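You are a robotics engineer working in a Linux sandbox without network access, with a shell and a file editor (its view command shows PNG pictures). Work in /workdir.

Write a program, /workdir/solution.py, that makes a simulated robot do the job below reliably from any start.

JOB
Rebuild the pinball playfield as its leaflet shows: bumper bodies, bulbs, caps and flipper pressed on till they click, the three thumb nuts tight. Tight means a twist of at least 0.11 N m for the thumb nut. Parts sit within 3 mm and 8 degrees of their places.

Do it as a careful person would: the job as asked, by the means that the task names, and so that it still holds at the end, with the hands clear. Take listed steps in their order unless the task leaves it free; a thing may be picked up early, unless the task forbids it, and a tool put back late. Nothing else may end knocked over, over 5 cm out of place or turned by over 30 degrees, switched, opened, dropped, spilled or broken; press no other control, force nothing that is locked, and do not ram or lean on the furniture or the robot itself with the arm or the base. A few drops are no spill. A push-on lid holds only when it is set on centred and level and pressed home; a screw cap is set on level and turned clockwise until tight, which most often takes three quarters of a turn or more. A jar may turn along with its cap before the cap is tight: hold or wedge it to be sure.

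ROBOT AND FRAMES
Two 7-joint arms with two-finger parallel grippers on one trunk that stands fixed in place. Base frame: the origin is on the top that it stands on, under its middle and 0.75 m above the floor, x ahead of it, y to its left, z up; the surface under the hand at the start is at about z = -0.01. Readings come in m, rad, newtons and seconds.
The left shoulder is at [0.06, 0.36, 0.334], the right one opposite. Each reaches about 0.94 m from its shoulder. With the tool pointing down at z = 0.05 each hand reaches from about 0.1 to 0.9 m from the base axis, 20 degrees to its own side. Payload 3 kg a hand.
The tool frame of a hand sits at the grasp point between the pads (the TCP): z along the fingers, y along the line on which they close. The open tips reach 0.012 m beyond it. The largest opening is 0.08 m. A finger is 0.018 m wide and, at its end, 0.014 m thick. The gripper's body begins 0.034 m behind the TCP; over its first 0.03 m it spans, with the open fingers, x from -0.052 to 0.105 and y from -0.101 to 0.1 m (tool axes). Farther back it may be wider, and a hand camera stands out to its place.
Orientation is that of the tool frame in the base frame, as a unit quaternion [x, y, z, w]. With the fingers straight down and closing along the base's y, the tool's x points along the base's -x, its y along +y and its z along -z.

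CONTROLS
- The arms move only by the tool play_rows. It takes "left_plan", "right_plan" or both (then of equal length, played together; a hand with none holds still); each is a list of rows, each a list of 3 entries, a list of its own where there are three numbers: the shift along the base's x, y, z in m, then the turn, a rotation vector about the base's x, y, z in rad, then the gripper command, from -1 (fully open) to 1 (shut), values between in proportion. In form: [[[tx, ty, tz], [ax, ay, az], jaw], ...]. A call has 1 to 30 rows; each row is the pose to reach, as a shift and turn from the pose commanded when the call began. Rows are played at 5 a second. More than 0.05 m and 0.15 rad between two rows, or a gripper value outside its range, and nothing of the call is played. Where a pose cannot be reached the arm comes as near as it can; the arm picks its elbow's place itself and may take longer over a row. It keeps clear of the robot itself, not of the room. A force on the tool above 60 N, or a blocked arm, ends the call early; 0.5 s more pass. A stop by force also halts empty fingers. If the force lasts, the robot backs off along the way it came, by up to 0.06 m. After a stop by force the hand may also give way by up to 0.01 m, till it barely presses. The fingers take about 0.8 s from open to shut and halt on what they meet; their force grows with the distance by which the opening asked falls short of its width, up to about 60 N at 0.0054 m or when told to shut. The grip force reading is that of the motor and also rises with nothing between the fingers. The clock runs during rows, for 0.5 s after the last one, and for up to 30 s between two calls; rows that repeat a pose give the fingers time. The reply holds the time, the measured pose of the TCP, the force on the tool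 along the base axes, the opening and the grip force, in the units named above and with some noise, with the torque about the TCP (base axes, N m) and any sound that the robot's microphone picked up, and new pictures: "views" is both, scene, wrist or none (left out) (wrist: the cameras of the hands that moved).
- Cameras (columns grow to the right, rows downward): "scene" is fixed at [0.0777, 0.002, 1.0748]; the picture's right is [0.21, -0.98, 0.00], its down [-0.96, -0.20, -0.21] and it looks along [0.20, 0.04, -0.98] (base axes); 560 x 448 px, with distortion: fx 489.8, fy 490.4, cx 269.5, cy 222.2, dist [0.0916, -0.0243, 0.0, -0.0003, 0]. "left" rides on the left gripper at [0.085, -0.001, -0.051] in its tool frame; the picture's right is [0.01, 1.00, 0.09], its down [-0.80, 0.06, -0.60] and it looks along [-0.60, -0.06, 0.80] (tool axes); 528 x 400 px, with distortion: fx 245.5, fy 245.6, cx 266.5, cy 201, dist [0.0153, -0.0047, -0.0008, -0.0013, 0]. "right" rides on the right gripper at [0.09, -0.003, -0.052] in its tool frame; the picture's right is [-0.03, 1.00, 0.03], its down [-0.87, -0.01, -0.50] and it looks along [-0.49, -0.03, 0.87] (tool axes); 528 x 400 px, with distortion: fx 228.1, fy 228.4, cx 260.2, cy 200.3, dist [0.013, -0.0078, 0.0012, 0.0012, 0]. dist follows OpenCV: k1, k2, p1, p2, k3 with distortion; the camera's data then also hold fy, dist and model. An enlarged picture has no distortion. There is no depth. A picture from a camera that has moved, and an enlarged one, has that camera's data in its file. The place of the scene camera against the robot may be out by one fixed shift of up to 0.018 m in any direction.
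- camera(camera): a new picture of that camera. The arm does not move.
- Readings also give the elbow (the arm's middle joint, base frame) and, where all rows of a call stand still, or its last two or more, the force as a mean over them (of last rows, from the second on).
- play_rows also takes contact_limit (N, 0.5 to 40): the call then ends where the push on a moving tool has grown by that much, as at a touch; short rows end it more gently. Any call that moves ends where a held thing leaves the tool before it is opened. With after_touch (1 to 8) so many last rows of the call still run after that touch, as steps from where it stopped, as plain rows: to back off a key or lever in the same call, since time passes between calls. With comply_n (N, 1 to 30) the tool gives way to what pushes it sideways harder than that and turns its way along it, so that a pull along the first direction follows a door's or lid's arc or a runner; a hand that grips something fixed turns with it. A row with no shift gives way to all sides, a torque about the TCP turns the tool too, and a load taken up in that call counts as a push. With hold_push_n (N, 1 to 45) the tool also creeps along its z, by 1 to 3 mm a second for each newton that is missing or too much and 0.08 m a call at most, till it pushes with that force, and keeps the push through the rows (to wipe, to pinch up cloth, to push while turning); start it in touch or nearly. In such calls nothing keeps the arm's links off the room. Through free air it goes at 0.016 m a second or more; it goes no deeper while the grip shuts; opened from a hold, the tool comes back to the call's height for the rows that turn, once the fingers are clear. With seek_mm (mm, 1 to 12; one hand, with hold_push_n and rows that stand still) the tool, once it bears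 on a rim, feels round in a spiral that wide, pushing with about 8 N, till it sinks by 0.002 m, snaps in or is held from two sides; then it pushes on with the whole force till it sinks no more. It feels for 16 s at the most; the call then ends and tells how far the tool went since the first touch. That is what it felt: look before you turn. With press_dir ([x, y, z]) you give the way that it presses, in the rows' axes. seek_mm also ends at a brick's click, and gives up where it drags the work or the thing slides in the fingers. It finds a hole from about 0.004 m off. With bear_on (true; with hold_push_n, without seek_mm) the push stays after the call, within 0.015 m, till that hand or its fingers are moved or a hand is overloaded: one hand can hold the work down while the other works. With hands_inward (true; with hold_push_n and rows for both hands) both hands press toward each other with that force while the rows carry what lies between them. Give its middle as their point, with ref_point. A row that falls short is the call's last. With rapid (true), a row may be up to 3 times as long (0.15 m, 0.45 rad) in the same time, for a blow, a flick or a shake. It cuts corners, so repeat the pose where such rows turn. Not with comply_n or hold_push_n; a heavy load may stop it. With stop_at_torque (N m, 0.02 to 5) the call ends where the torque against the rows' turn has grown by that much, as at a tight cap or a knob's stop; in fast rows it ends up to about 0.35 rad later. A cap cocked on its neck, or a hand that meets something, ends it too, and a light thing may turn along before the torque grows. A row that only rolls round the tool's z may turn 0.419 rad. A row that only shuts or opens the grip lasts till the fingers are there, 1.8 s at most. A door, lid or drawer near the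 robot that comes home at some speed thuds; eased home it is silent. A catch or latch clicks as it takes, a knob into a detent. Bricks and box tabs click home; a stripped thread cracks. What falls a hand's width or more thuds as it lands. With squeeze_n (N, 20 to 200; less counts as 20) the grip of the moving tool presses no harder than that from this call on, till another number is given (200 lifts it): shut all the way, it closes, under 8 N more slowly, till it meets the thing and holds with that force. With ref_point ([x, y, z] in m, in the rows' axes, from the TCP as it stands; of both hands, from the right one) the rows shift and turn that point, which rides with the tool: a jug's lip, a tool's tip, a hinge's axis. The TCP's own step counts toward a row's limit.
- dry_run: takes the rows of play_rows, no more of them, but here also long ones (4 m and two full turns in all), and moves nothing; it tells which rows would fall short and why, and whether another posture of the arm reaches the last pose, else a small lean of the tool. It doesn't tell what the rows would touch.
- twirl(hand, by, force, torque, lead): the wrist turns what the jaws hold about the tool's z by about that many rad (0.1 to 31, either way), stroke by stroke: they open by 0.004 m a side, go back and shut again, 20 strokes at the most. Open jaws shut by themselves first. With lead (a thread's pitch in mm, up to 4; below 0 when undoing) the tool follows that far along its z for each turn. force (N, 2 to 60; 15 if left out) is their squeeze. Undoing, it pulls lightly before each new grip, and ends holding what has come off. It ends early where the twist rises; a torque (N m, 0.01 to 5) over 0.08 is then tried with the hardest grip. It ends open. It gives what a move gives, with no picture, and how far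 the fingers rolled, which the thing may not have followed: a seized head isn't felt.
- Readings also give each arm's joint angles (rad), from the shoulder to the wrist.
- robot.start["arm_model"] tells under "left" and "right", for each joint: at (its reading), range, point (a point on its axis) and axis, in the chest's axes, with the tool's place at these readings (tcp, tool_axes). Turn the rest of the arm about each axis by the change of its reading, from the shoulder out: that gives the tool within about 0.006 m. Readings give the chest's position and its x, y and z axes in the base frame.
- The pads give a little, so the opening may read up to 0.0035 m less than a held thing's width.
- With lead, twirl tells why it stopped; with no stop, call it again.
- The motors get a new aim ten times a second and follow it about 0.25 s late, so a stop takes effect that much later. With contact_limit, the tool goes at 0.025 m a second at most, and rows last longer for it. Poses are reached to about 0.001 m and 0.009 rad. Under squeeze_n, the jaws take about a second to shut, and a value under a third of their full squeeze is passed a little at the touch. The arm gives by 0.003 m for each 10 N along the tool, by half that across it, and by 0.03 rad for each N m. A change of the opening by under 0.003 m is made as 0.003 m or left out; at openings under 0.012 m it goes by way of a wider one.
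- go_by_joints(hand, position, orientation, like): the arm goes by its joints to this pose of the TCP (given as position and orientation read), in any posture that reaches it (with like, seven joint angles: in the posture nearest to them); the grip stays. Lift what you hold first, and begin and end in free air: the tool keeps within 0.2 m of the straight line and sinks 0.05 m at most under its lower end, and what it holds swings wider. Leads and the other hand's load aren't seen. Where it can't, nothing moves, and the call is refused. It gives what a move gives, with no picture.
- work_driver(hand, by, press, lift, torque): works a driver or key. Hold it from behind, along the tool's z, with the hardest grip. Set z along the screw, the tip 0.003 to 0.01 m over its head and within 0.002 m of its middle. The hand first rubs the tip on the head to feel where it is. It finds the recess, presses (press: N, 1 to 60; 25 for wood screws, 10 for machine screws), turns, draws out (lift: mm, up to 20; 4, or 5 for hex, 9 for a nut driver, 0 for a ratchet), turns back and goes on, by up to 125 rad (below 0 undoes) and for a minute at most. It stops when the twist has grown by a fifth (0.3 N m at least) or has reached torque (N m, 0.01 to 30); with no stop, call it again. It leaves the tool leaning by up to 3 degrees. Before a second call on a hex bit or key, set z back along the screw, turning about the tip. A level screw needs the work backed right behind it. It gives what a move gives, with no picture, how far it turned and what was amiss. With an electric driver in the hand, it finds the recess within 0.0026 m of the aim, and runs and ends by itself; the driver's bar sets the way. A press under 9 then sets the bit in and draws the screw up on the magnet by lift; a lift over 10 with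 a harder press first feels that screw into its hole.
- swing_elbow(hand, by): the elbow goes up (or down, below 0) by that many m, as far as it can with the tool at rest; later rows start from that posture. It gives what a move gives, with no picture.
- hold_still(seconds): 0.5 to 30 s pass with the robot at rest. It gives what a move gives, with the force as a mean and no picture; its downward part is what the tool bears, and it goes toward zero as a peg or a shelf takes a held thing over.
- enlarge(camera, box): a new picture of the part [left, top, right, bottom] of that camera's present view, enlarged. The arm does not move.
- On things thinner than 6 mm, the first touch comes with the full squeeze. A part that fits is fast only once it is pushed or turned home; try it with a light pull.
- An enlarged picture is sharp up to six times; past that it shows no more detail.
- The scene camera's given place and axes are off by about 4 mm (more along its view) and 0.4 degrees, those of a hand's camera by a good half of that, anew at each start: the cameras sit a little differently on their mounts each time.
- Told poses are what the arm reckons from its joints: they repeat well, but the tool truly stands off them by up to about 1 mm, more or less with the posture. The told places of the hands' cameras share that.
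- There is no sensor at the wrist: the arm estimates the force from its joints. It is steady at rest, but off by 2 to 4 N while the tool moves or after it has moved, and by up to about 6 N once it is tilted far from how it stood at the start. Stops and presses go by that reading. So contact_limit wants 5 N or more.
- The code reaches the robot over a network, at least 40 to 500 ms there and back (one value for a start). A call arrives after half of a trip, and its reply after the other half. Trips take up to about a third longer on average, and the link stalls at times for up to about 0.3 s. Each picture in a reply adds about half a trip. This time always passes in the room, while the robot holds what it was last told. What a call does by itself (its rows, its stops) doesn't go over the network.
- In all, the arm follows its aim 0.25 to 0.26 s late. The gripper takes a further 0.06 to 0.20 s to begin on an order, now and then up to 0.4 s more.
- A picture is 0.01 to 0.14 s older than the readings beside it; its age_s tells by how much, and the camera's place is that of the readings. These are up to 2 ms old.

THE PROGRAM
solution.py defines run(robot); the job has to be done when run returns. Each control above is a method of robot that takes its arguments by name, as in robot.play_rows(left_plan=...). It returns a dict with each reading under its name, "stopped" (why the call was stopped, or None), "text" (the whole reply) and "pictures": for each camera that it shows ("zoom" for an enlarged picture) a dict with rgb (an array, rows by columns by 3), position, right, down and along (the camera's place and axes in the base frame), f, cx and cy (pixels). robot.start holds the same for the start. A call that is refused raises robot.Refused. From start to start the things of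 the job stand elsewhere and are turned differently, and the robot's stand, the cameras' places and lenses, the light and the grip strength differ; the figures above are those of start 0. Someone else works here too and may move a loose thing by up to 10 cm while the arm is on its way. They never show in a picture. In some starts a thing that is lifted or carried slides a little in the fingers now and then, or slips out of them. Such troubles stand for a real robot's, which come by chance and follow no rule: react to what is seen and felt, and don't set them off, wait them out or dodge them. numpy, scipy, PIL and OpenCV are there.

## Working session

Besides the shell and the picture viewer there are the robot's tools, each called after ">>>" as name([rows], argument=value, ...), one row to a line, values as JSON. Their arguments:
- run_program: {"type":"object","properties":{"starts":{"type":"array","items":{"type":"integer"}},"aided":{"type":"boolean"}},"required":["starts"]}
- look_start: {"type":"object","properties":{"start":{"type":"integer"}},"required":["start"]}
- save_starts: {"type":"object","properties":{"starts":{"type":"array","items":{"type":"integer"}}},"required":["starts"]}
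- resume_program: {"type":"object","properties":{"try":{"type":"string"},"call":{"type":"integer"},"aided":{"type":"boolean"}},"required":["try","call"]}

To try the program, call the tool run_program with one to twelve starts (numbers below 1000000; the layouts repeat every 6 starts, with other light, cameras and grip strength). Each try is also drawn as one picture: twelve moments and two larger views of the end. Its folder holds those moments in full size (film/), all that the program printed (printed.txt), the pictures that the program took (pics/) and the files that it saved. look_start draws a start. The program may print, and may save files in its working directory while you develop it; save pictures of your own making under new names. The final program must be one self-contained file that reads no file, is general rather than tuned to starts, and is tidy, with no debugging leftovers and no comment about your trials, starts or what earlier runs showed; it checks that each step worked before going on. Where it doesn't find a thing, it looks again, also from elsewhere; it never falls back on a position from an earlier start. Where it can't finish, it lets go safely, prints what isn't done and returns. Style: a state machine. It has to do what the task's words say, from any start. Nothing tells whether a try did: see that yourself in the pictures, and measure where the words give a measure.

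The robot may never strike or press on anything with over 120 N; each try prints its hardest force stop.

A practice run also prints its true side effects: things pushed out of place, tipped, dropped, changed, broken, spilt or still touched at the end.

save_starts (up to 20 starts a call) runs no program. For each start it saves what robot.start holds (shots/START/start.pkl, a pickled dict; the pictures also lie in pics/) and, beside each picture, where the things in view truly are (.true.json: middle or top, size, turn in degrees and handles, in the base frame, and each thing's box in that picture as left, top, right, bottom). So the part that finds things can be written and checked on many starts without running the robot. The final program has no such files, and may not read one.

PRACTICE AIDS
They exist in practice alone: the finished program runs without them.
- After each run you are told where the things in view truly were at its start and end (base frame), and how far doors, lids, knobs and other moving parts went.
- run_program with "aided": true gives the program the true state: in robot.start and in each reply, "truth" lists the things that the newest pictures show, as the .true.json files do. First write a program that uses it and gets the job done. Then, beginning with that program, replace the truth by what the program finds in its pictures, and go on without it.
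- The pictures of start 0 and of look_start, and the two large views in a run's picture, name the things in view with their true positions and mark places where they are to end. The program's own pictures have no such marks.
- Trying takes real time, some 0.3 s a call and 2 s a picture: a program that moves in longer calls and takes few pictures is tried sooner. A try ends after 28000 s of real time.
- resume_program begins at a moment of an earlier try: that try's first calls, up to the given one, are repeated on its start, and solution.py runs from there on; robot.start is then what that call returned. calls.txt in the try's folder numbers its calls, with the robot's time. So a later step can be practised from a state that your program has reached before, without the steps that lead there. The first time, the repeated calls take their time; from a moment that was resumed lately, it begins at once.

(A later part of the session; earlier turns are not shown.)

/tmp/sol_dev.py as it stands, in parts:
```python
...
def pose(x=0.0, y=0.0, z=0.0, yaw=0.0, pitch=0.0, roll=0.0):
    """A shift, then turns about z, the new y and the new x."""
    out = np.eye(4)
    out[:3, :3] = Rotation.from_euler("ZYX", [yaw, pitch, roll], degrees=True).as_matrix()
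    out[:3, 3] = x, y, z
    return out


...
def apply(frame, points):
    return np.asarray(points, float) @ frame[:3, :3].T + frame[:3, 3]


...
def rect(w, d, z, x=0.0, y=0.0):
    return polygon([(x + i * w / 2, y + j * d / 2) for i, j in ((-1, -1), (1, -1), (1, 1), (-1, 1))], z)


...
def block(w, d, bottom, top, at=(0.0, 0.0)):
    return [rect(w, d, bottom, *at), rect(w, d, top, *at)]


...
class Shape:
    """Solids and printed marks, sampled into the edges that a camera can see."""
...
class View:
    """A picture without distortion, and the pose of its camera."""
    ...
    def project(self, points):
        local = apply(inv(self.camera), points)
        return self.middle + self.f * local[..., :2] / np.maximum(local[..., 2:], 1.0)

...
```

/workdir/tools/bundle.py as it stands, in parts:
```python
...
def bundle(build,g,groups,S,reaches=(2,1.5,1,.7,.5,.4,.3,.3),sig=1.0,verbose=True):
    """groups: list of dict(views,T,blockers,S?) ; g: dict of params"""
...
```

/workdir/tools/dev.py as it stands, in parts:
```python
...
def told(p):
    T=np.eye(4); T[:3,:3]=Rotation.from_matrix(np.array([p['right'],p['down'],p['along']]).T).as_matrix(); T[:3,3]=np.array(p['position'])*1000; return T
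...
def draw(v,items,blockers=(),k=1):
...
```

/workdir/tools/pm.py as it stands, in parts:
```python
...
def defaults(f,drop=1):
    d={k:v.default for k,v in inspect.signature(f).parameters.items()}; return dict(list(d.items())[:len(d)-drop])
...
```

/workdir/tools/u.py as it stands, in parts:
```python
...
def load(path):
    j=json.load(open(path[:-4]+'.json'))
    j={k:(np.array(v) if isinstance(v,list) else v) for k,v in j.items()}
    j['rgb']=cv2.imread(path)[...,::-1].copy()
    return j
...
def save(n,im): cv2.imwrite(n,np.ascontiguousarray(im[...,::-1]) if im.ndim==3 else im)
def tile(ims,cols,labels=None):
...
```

View /tmp/a.png

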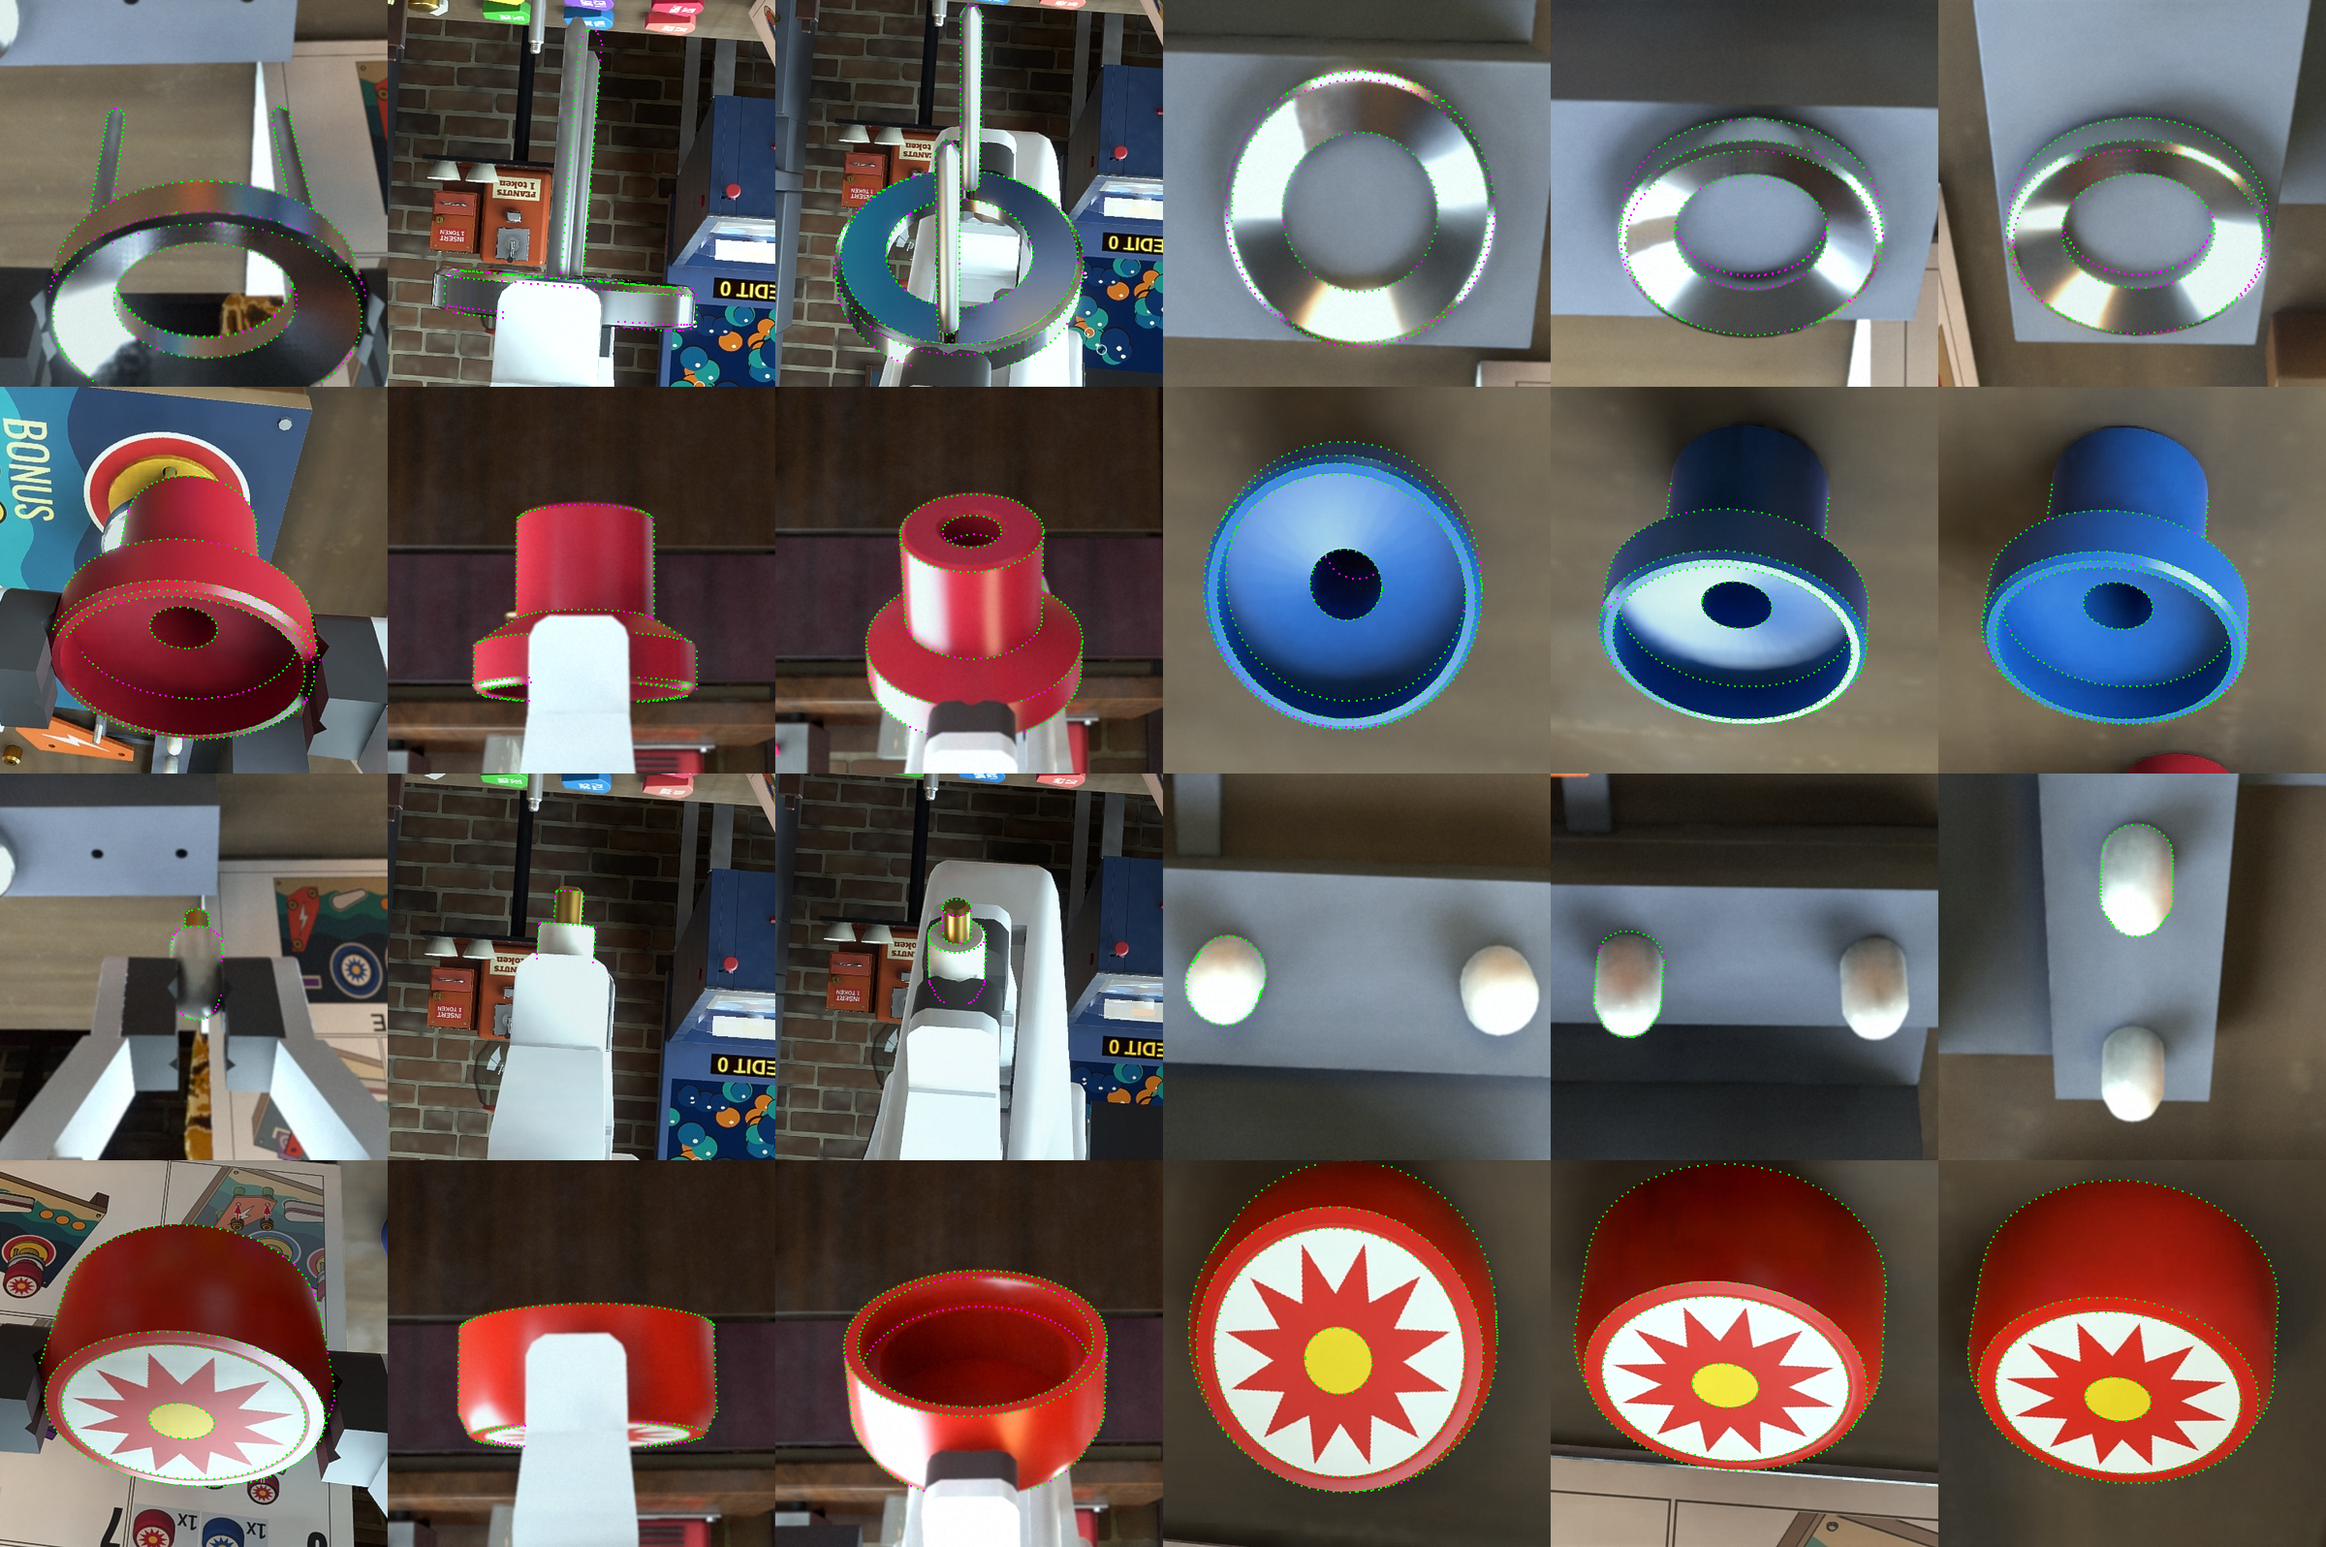

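View /tmp/b.png

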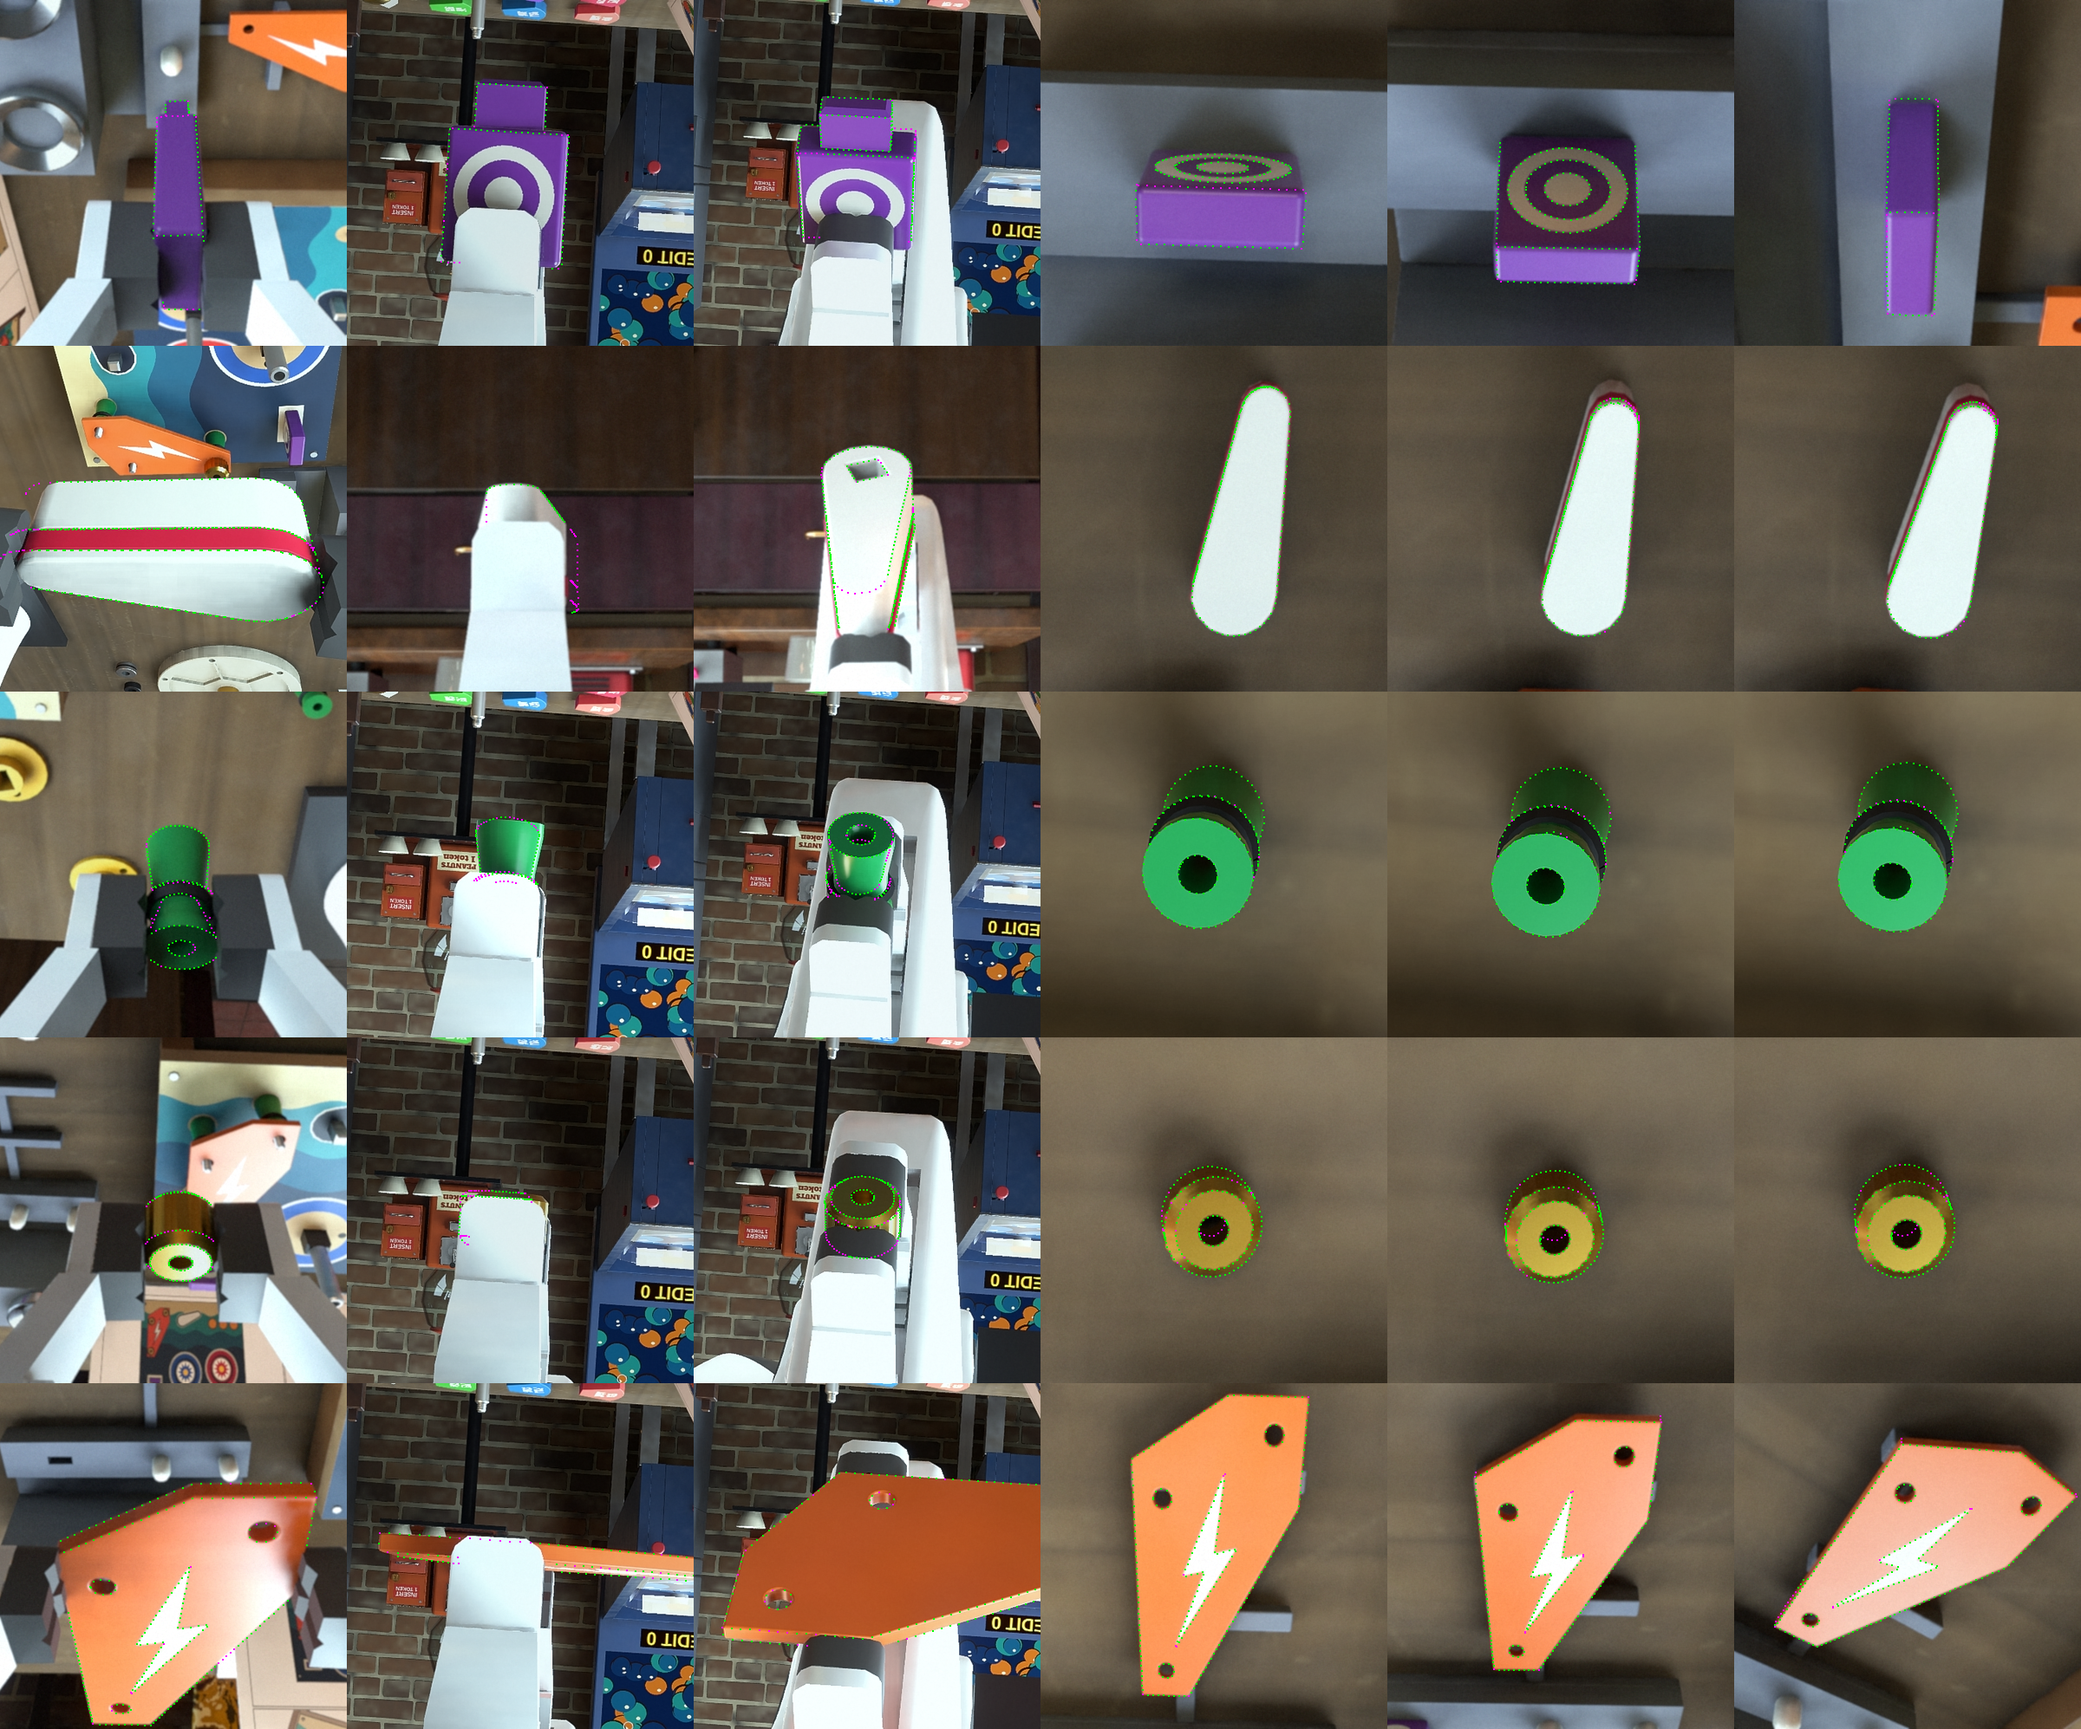

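```bash
cd /workdir; ls runs/004_start0/pics | head -8; ls runs/004_start0/pics | wc -l; cat runs/004_start0/pics/$(ls runs/004_start0/pics | grep zoom.json | head -1); echo; head -c 700 runs/004_start0/calls.txt; du -sh runs/*; df -h /workdir | tail -1; python3 - <<'E'
import pickle,numpy as np
np.set_printoptions(precision=3,suppress=True,linewidth=200)
from scipy.spatial.transform import Rotation as R
for i in range(12):
    s=pickle.load(open(f'shots/{i}/start.pkl','rb'))
    o=[]
    for h in('left','right'):
        p=s['pictures'][h]; Q=R.from_quat(s[h+'_orientation'])
        o+=[np.array(s[h+'_position']),Q.inv().apply(p['position']-s[h+'_position']),Q.inv().apply(p['along']).round(2),p['f'],p['rgb'].shape[:2]]
    print(i,*o)
E
grep -h -i -E "push|down|tw" runs/005_start0/printed.txt runs/008_start0/printed.txt | cut -c1-330
```

```text
000_left.json
000_left.png
000_right.json
000_right.png
000_scene.json
000_scene.png
002_right.json
002_right.png
150
{"position": [0.3357, 0.0531, 0.2945], "right": [0.0268, 0.9994, -0.0253], "down": [0.8681, -0.0106, 0.4962], "along": [0.4956, -0.0352, -0.8678], "f": 829.0, "cx": 575.5, "cy": 621.5, "age_s": 0.041}
1 2.1 s play_rows
2 2.5 s camera
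3 2.9 s enlarge
4 3.4 s enlarge
5 3.9 s enlarge
6 4.3 s enlarge
7 4.8 s enlarge
8 5.2 s enlarge
9 8.1 s play_rows
10 8.4 s camera
11 9.0 s enlarge
12 9.4 s enlarge
13 9.9 s enlarge
14 10.4 s enlarge
15 10.8 s enlarge
16 11.3 s enlarge
17 16.3 s play_rows
18 16.6 s camera
19 17.1 s enlarge
20 17.6 s enlarge
21 18.1 s enlarge
22 18.5 s enlarge
23 19.0 s enlarge
24 19.5 s enlarge
25 22.9 s play_rows
26 23.2 s camera
27 23.6 s enlarge
28 24.1 s enlarge
29 24.6 s enlarge
30 25.1 s enlarge
31 25.5 s enlarge
32 25.9 s enlarge
33 31.8 s play_rows
34 32.1 s camera
35 32.6 s enlarge
36 33.1 s enlarge
37 33.5 s enlarge
38 34.1 s enlarge
39 34.5 s enlarge
40 35.0 s enlar1008K	runs/002_start1
9.0M	runs/003_start0
69M	runs/004_start0
47M	runs/005_start0
57M	runs/006_start0
12M	runs/007_start2
25M	runs/008_start0
/dev/vda        252G  1.7G   80G   3% /
0 [0.483 0.346 0.267] [ 0.085 -0.002 -0.052] [-0.6  -0.06  0.79] 245.5 (400, 528) [ 0.551 -0.053  0.363] [ 0.09  -0.002 -0.052] [-0.5  -0.04  0.87] 228.1 (400, 528)
1 [0.501 0.447 0.278] [ 0.083 -0.001 -0.049] [-0.62  0.04  0.78] 262.8 (400, 528) [0.624 0.009 0.374] [ 0.093 -0.002 -0.051] [-0.5  -0.03  0.86] 230.2 (400, 528)
2 [0.412 0.439 0.353] [ 0.086  0.002 -0.051] [-0.55  0.02  0.83] 248.6 (400, 528) [ 0.633 -0.002  0.298] [ 0.09   0.003 -0.05 ] [-0.62 -0.03  0.78] 215.5 (400, 528)
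3 [0.485 0.252 0.367] [ 0.088 -0.006 -0.05 ] [-0.51 -0.01  0.86] 223.3 (400, 528) [ 0.494 -0.185  0.33 ] [ 0.089 -0.004 -0.05 ] [-0.51 -0.02  0.86] 222.0 (400, 528)
4 [0.514 0.433 0.291] [ 0.09  -0.006 -0.049] [-0.57  0.01  0.82] 226.8 (400, 528) [ 0.577 -0.064  0.32 ] [ 0.092  0.005 -0.049] [-0.61  0.06  0.79] 251.3 (400, 528)
5 [0.552 0.419 0.305] [ 0.095  0.005 -0.054] [-0.54  0.05  0.84] 252.7 (400, 528) [ 0.65  -0.139  0.333] [ 0.086  0.004 -0.048] [-0.49 -0.02  0.87] 256.2 (400, 528)
6 [0.536 0.404 0.298] [ 0.092  0.003 -0.053] [-0.63 -0.02  0.78] 234.0 (400, 528) [ 0.669 -0.135  0.321] [ 0.094 -0.002 -0.053] [-0.51 -0.02  0.86] 274.1 (400, 528)
7 [0.468 0.52  0.292] [ 0.087 -0.003 -0.05 ] [-0.62 -0.04  0.78] 264.8 (400, 528) [0.634 0.002 0.371] [ 0.089 -0.002 -0.048] [-0.56 -0.02  0.83] 254.1 (400, 528)
8 [0.474 0.476 0.315] [ 0.093 -0.005 -0.053] [-0.55  0.07  0.83] 218.7 (400, 528) [ 0.48  -0.07   0.365] [ 0.092  0.006 -0.052] [-0.57  0.03  0.82] 253.8 (400, 528)
9 [0.505 0.267 0.35 ] [ 0.09   0.005 -0.05 ] [-0.56 -0.05  0.82] 220.6 (400, 528) [ 0.648 -0.21   0.278] [ 0.091 -0.005 -0.051] [-0.51  0.05  0.86] 217.7 (400, 528)
10 [0.467 0.491 0.305] [ 0.085  0.005 -0.05 ] [-0.61  0.04  0.79] 243.9 (400, 528) [0.536 0.012 0.371] [ 0.091 -0.003 -0.05 ] [-0.61 -0.05  0.79] 268.2 (400, 528)
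11 [0.508 0.391 0.377] [ 0.091  0.003 -0.055] [-0.53 -0.06  0.84] 259.0 (400, 528) [ 0.5   -0.117  0.333] [ 0.094 -0.002 -0.053] [-0.56 -0.05  0.83] 235.6 (400, 528)
  down skirt goal 0.048 t: 39.4 | left_position: [0.4394, 0.1143, 0.0564] | left_force: [0.0, -0.5, 1.5] | left_moment: [0.21, -0.08, 0.04] | left_grip_width: 0.027 | left_grasp_force: 59.7 | stopped in row 13 (left hand): the force on the tool changed by as much as was asked; the commanded pose now lies on the row's line, as fa
  push t: 42.3 | left_position: [0.4388, 0.1139, 0.0461] | left_force: [-4.9, 3.1, 10.7] | left_mean force: [-1.64, 1.03, 5.06] | left_moment: [-0.08, 0.19, 0.04] | left_grip_width: 0.027 | left_grasp_force: 60.1
  down ring goal 0.0575 t: 88.4 | right_position: [0.4406, 0.1147, 0.0658] | right_force: [1.1, 0.4, -1.0] | right_moment: [-0.18, 0.19, 0.01] | right_grip_width: 0.0526 | right_grasp_force: 60.1 | stopped in row 12 (right hand): the force on the tool changed by as much as was asked; the commanded pose now lies on the row's line
  push t: 91.2 | right_position: [0.4406, 0.1149, 0.0658] | right_force: [-1.4, -4.8, 10.6] | right_mean force: [0.09, -1.49, 9.01] | right_moment: [0.07, 0.08, -0.1] | right_grip_width: 0.0526 | right_grasp_force: 59.9
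  down body goal 0.082 t: 139.4 | left_position: [0.4395, 0.1142, 0.1122] | left_force: [1.4, -0.8, 1.4] | left_moment: [0.26, 0.08, -0.07] | left_grip_width: 0.0436 | left_grasp_force: 60.0 | stopped in row 4 (left hand): the force on the tool changed by as much as was asked; the commanded pose now lies on the row's line, as fa
  push t: 142.3 | left_position: [0.4395, 0.1141, 0.0801] | left_force: [-8.6, 6.5, 34.6] | left_mean force: [-3.68, 2.74, 17.54] | left_moment: [0.3, 0.22, 0.01] | left_grip_width: 0.0432 | left_grasp_force: 58.9 | heard: snap
  down bulb goal 0.093 t: 186.7 | right_position: [0.4403, 0.1143, 0.0941] | right_force: [2.7, 0.7, -2.1] | right_moment: [0.05, 0.29, -0.1] | right_grip_width: 0.0097 | right_grasp_force: 59.4 | heard: snap | stopped in row 5 (right hand): the force on the tool changed by as much as was asked; the commanded pose now lies on th
  push t: 189.6 | right_position: [0.4404, 0.1145, 0.094] | right_force: [-4.3, -6.2, 21.4] | right_mean force: [-3.39, -4.71, 18.41] | right_moment: [-0.13, 0.51, -0.04] | right_grip_width: 0.009 | right_grasp_force: 60.4
  down cap goal 0.092 t: 235.6 | left_position: [0.4399, 0.1136, 0.0944] | left_force: [-3.3, 2.3, 2.8] | left_moment: [0.22, -0.07, 0.09] | left_grip_width: 0.0511 | left_grasp_force: 59.3 | stopped in row 7 (left hand): the force on the tool changed by as much as was asked; the commanded pose now lies on the row's line, as far
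  push t: 238.4 | left_position: [0.4393, 0.1141, 0.093] | left_force: [-12.4, 9.9, 34.8] | left_mean force: [-12.9, 9.07, 31.85] | left_moment: [0.18, 0.01, 0.17] | left_grip_width: 0.0511 | left_grasp_force: 59.8 | heard: snap
519.1 position: [0.401, -0.0575, 0.0701] | force: [1.7, 0.9, -2.4] | grip_width: 0.0256 | stops so far: 1, the hardest at 78 N | fingers rolled: 7.383 | strokes: 5 | stopped: the twist at the wrist rose to the torque asked for [0.986, -0.167, -0.007, -0.007] [-0.2, 0.29, -0.13]
  down flipper goal 0.0515 position: [0.3369, 0.0417, 0.0634] | force: [-0.8, 1.0, 1.3] | grip_width: 0.059 | stops so far: 1, the hardest at 78 N | stopped in row 3 (left hand): the force 
  push position: [0.3371, 0.0418, 0.0632] | force: [-8.5, 8.4, 31.5] | grip_width: 0.059 | stops so far: 1, the hardest at 78 N
```

```bash
cd /workdir; cat > /tmp/b4.py <<'E'
import sys; sys.path.insert(0,'tools')
from pm import *
D,B=pickle.load(open('/tmp/cal0.pkl','rb')); D[:3,3]*=1000; B[:3,3]*=1000; S=.95
L=[dict(p,tag=r[2]+p['tag']) for r in ['004_start0','005_start0','006_start0','008_start0'] for p in pickle.load(open(f'runs/{r}/log.pkl','rb')) if p['hand']=='right']
def V(tag,k=0):
    p=dict([p for p in L if p['tag']==tag][k])
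    if 'dist' in p:
        K=np.array([[p['f'],0,p['cx']],[0,p['fy'],p['cy']],[0,0,1]]); p['rgb']=cv2.undistort(p['rgb'],K,p['dist'])
    return View(p,told(p)@D)
def ortho(v,z,u0,u1,v0,v1,k=2):
    uu,vv=np.meshgrid(np.arange(u0,u1,1/k),np.arange(v1,v0,-1/k)); P=apply(B,np.dstack([uu,vv,0*uu+z-40])*S)
    im=cv2.remap(v.rgb,v.project(P).astype(np.float32),None,cv2.INTER_CUBIC)
    st=20 if k>1.5 else 50
    for u in range(u0,u1,st): cv2.line(im,(int((u-u0)*k),0),(int((u-u0)*k),12),(0,255,0)); cv2.putText(im,str(u),(int((u-u0)*k),22),0,.4,(0,255,0))
    for w in range(v1,v0,-st): cv2.line(im,(0,int((v1-w)*k)),(12,int((v1-w)*k)),(0,255,0)); cv2.putText(im,str(w),(14,int((v1-w)*k)+4),0,.4,(0,255,0))
    return im
if __name__=='__main__':
    save('/tmp/a.png',tile([ortho(V('8nut_inhand'),10,160,380,-100,100,3),ortho(V('4board_0_0_full'),19.3,160,380,0,200,3),ortho(V('4board_0_0_full'),59,160,380,0,200,3),ortho(V('4board_0_0_full'),0,-300,300,-100,400,1.1),V('4board_0_-35_full').rgb,V('6target_hover').rgb],3))
E
python3 /tmp/b4.py
```

```text
(no output)
```

View /tmp/a.png

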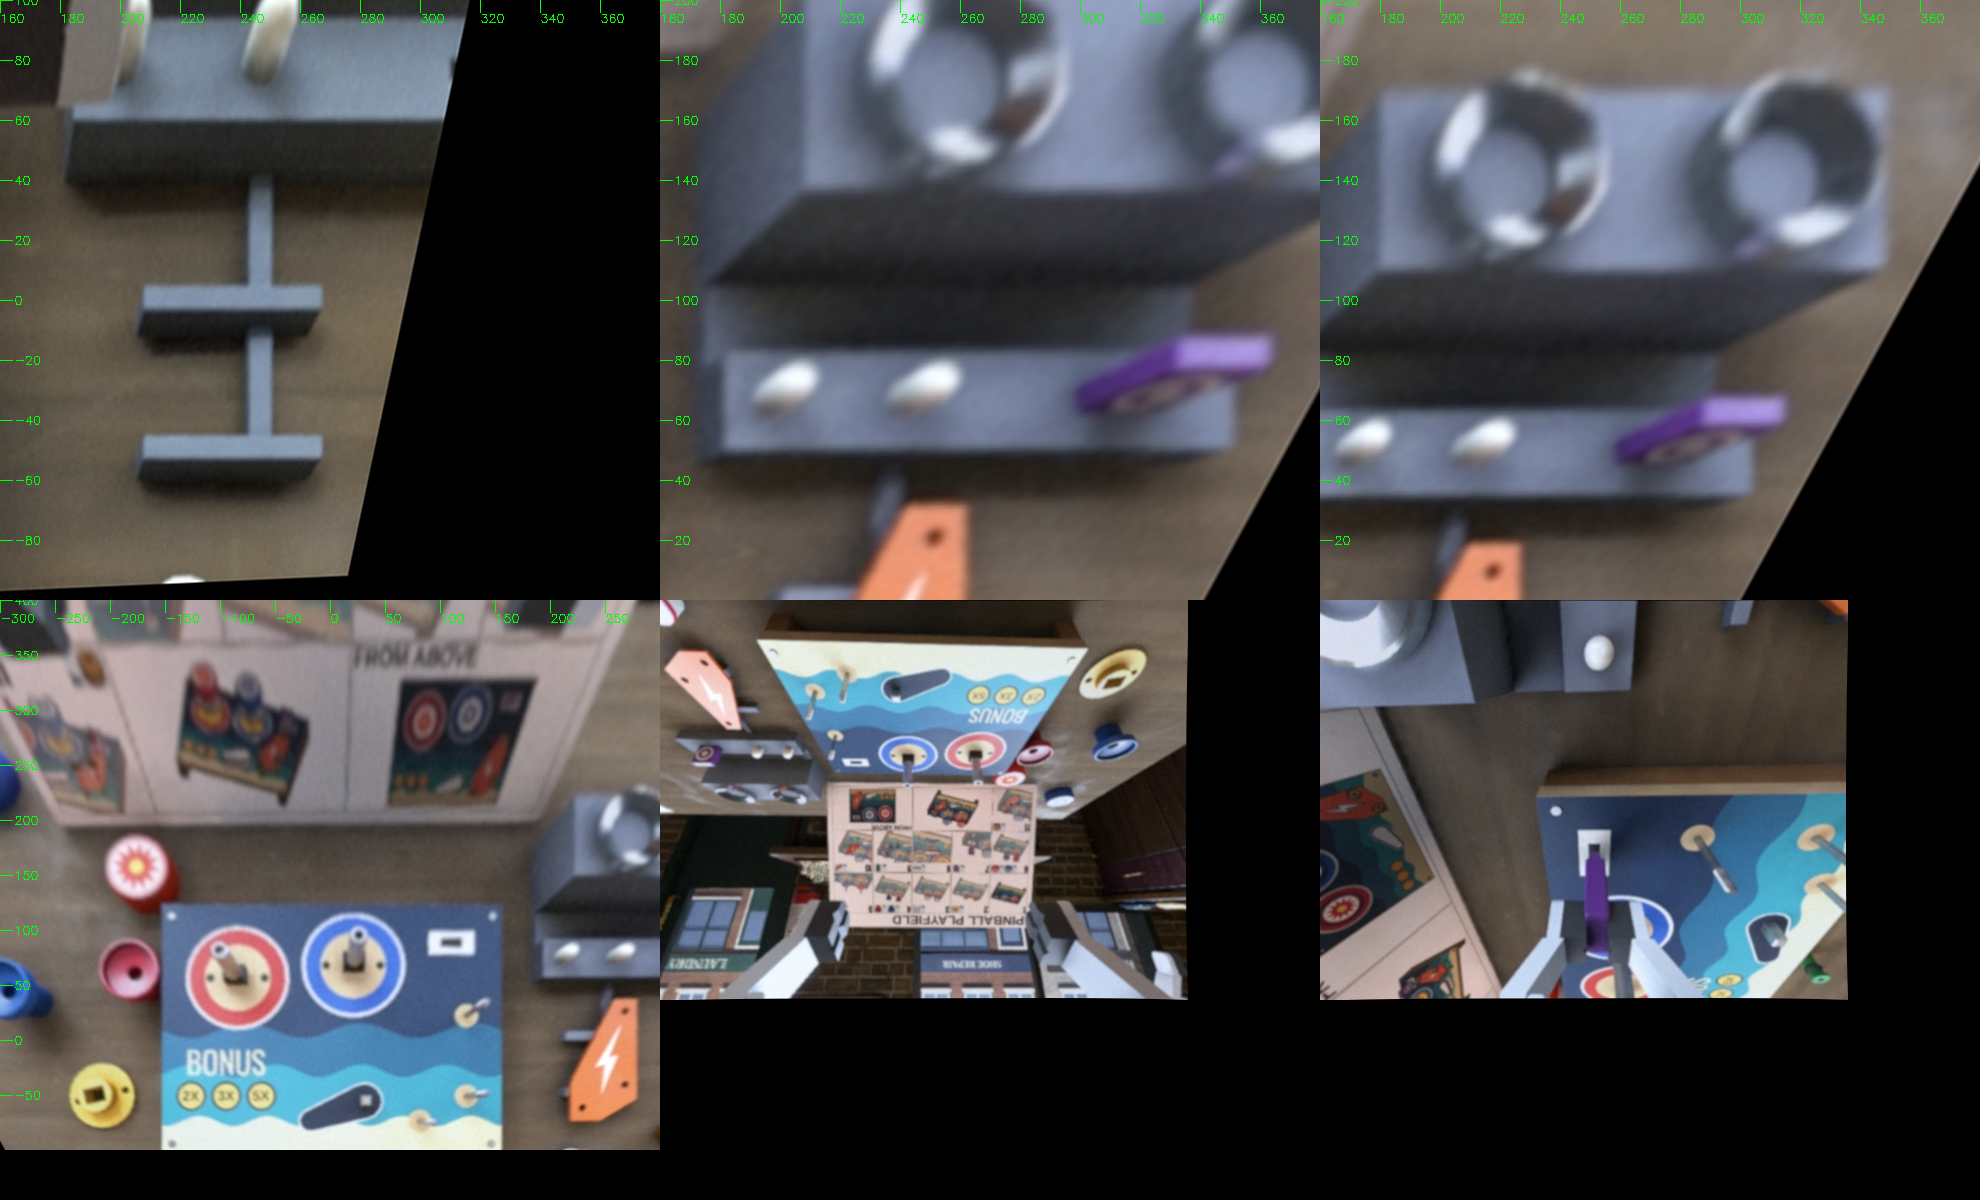

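```bash
cd /workdir; cat > /tmp/b5.py <<'E'
import sys; sys.path.insert(0,'/tmp')
from b4 import *
def tray(W=170,hy=74,hd=58,hh=59,ld=32,lh=19,ph=4,cx=-30,cw=60,c1=-67,c2=-117,cd=7,ch=10,sx=-22,sw=8,sh=4):
    return [block(W,hd,0,hh,(0,hy)),block(W,ld,0,lh),block(W,hy,0,ph,(0,hy/2)),block(cw,cd,0,ch,(cx,c1)),block(cw,cd,0,ch,(cx,c2)),block(sw,-c2,0,sh,(sx,c2/2))],[]
vs=[V(t) for t in ['8nut_inhand','4board_0_0_full','4board_0_-35_full','6target_hover','4ring_0_0','4ring_0_-30','4ring_90_-30','4bulb_0_0','4bulb_0_-30','4bulb_90_-30','4target_0_0','4target_0_-30','4target_90_-30','6target_inhand','6shield_hover','6post_hover']]
G=dict(views=vs,T=B@pose(267*S,68.5*S,-40*S),stiff=[.1,.1,1e3,1e8,1e8,1e6])
g=bundle(tray,defaults(tray,0),[G],S,reaches=(5,4,3,3,2,2,1,1),sig=5); print(six(inv(B)@G['T'])/S)
sh=Shape(*tray(**g),S); ims=[draw(v,[(sh,G['T'])]) for v in vs[:4]+vs[-3:-1]]
v=V('4board_0_-35_full')
# corners of the leaflet in this view
px=np.array([[827-660,785-600],[1035-660,787-600],[1040-660,930-600]])
def res(x):
    F=B@pose(x[0]*S,x[1]*S,-40*S,0,0,-x[4]); return (v.project(apply(F,np.array([[x[2]/2,0,0],[-x[2]/2,0,0],[-x[2]/2,0,x[3]]])*S))-px).ravel()
x=least_squares(res,[-25,195,430,400,30]).x; print(x)
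def leaf(W=x[2],H=x[3],a=x[4]):
    return [[rect(W,3,0,0,1.5),rect(W,3,H*np.cos(np.radians(a)),0,1.5+H*np.sin(np.radians(a)))]],[]
s0=pickle.load(open('shots/6/start.pkl','rb'))['pictures']['scene']; K=np.array([[s0['f'],0,s0['cx']],[0,s0['fy'],s0['cy']],[0,0,1]]); s0['rgb']=cv2.undistort(s0['rgb'],K,s0['dist'])
vs=[V(t) for t in ['4board_0_0_full','4board_0_-35_full','4board_90_-35_full','4board_90_0_full','4board_-50_0_full']]+[View(s0,told(s0))]
G=dict(views=vs,T=B@pose(x[0]*S,x[1]*S,-40*S),stiff=[.01,.01,1e3,1e9,1e9,1e3])
g=bundle(leaf,defaults(leaf,0),[G],S,reaches=(20,15,10,10,6,4,3),sig=15); print(six(inv(B)@G['T'])/S)
sh=Shape(*leaf(**g),S); ims+=[draw(v,[(sh,G['T'])]) for v in vs]
save('/tmp/a.png',tile(ims,4))
E
python3 /tmp/b5.py
```

```text
support 0.45 med 1.58 {'W': 170.19, 'hy': 75.61, 'hd': 59.57, 'hh': 54.79, 'ld': 31.99, 'lh': 16.87, 'ph': 4.45, 'cx': -29.84, 'cw': 60.47, 'c1': -64.87, 'c2': -115.26, 'cd': 7.87, 'ch': 6.34, 'sx': -22.11, 'sw': -0.21, 'sh': 1.68}
[268.08  68.55 -38.78   0.06   0.     0.01]
[-27.99 212.86 443.97 291.65  19.63]
support 0.51 med 1.48 {'W': 443.88, 'H': 304.52, 'a': 26.51}
[-27.97 209.23 -40.     0.79  -0.    -0.  ]
```

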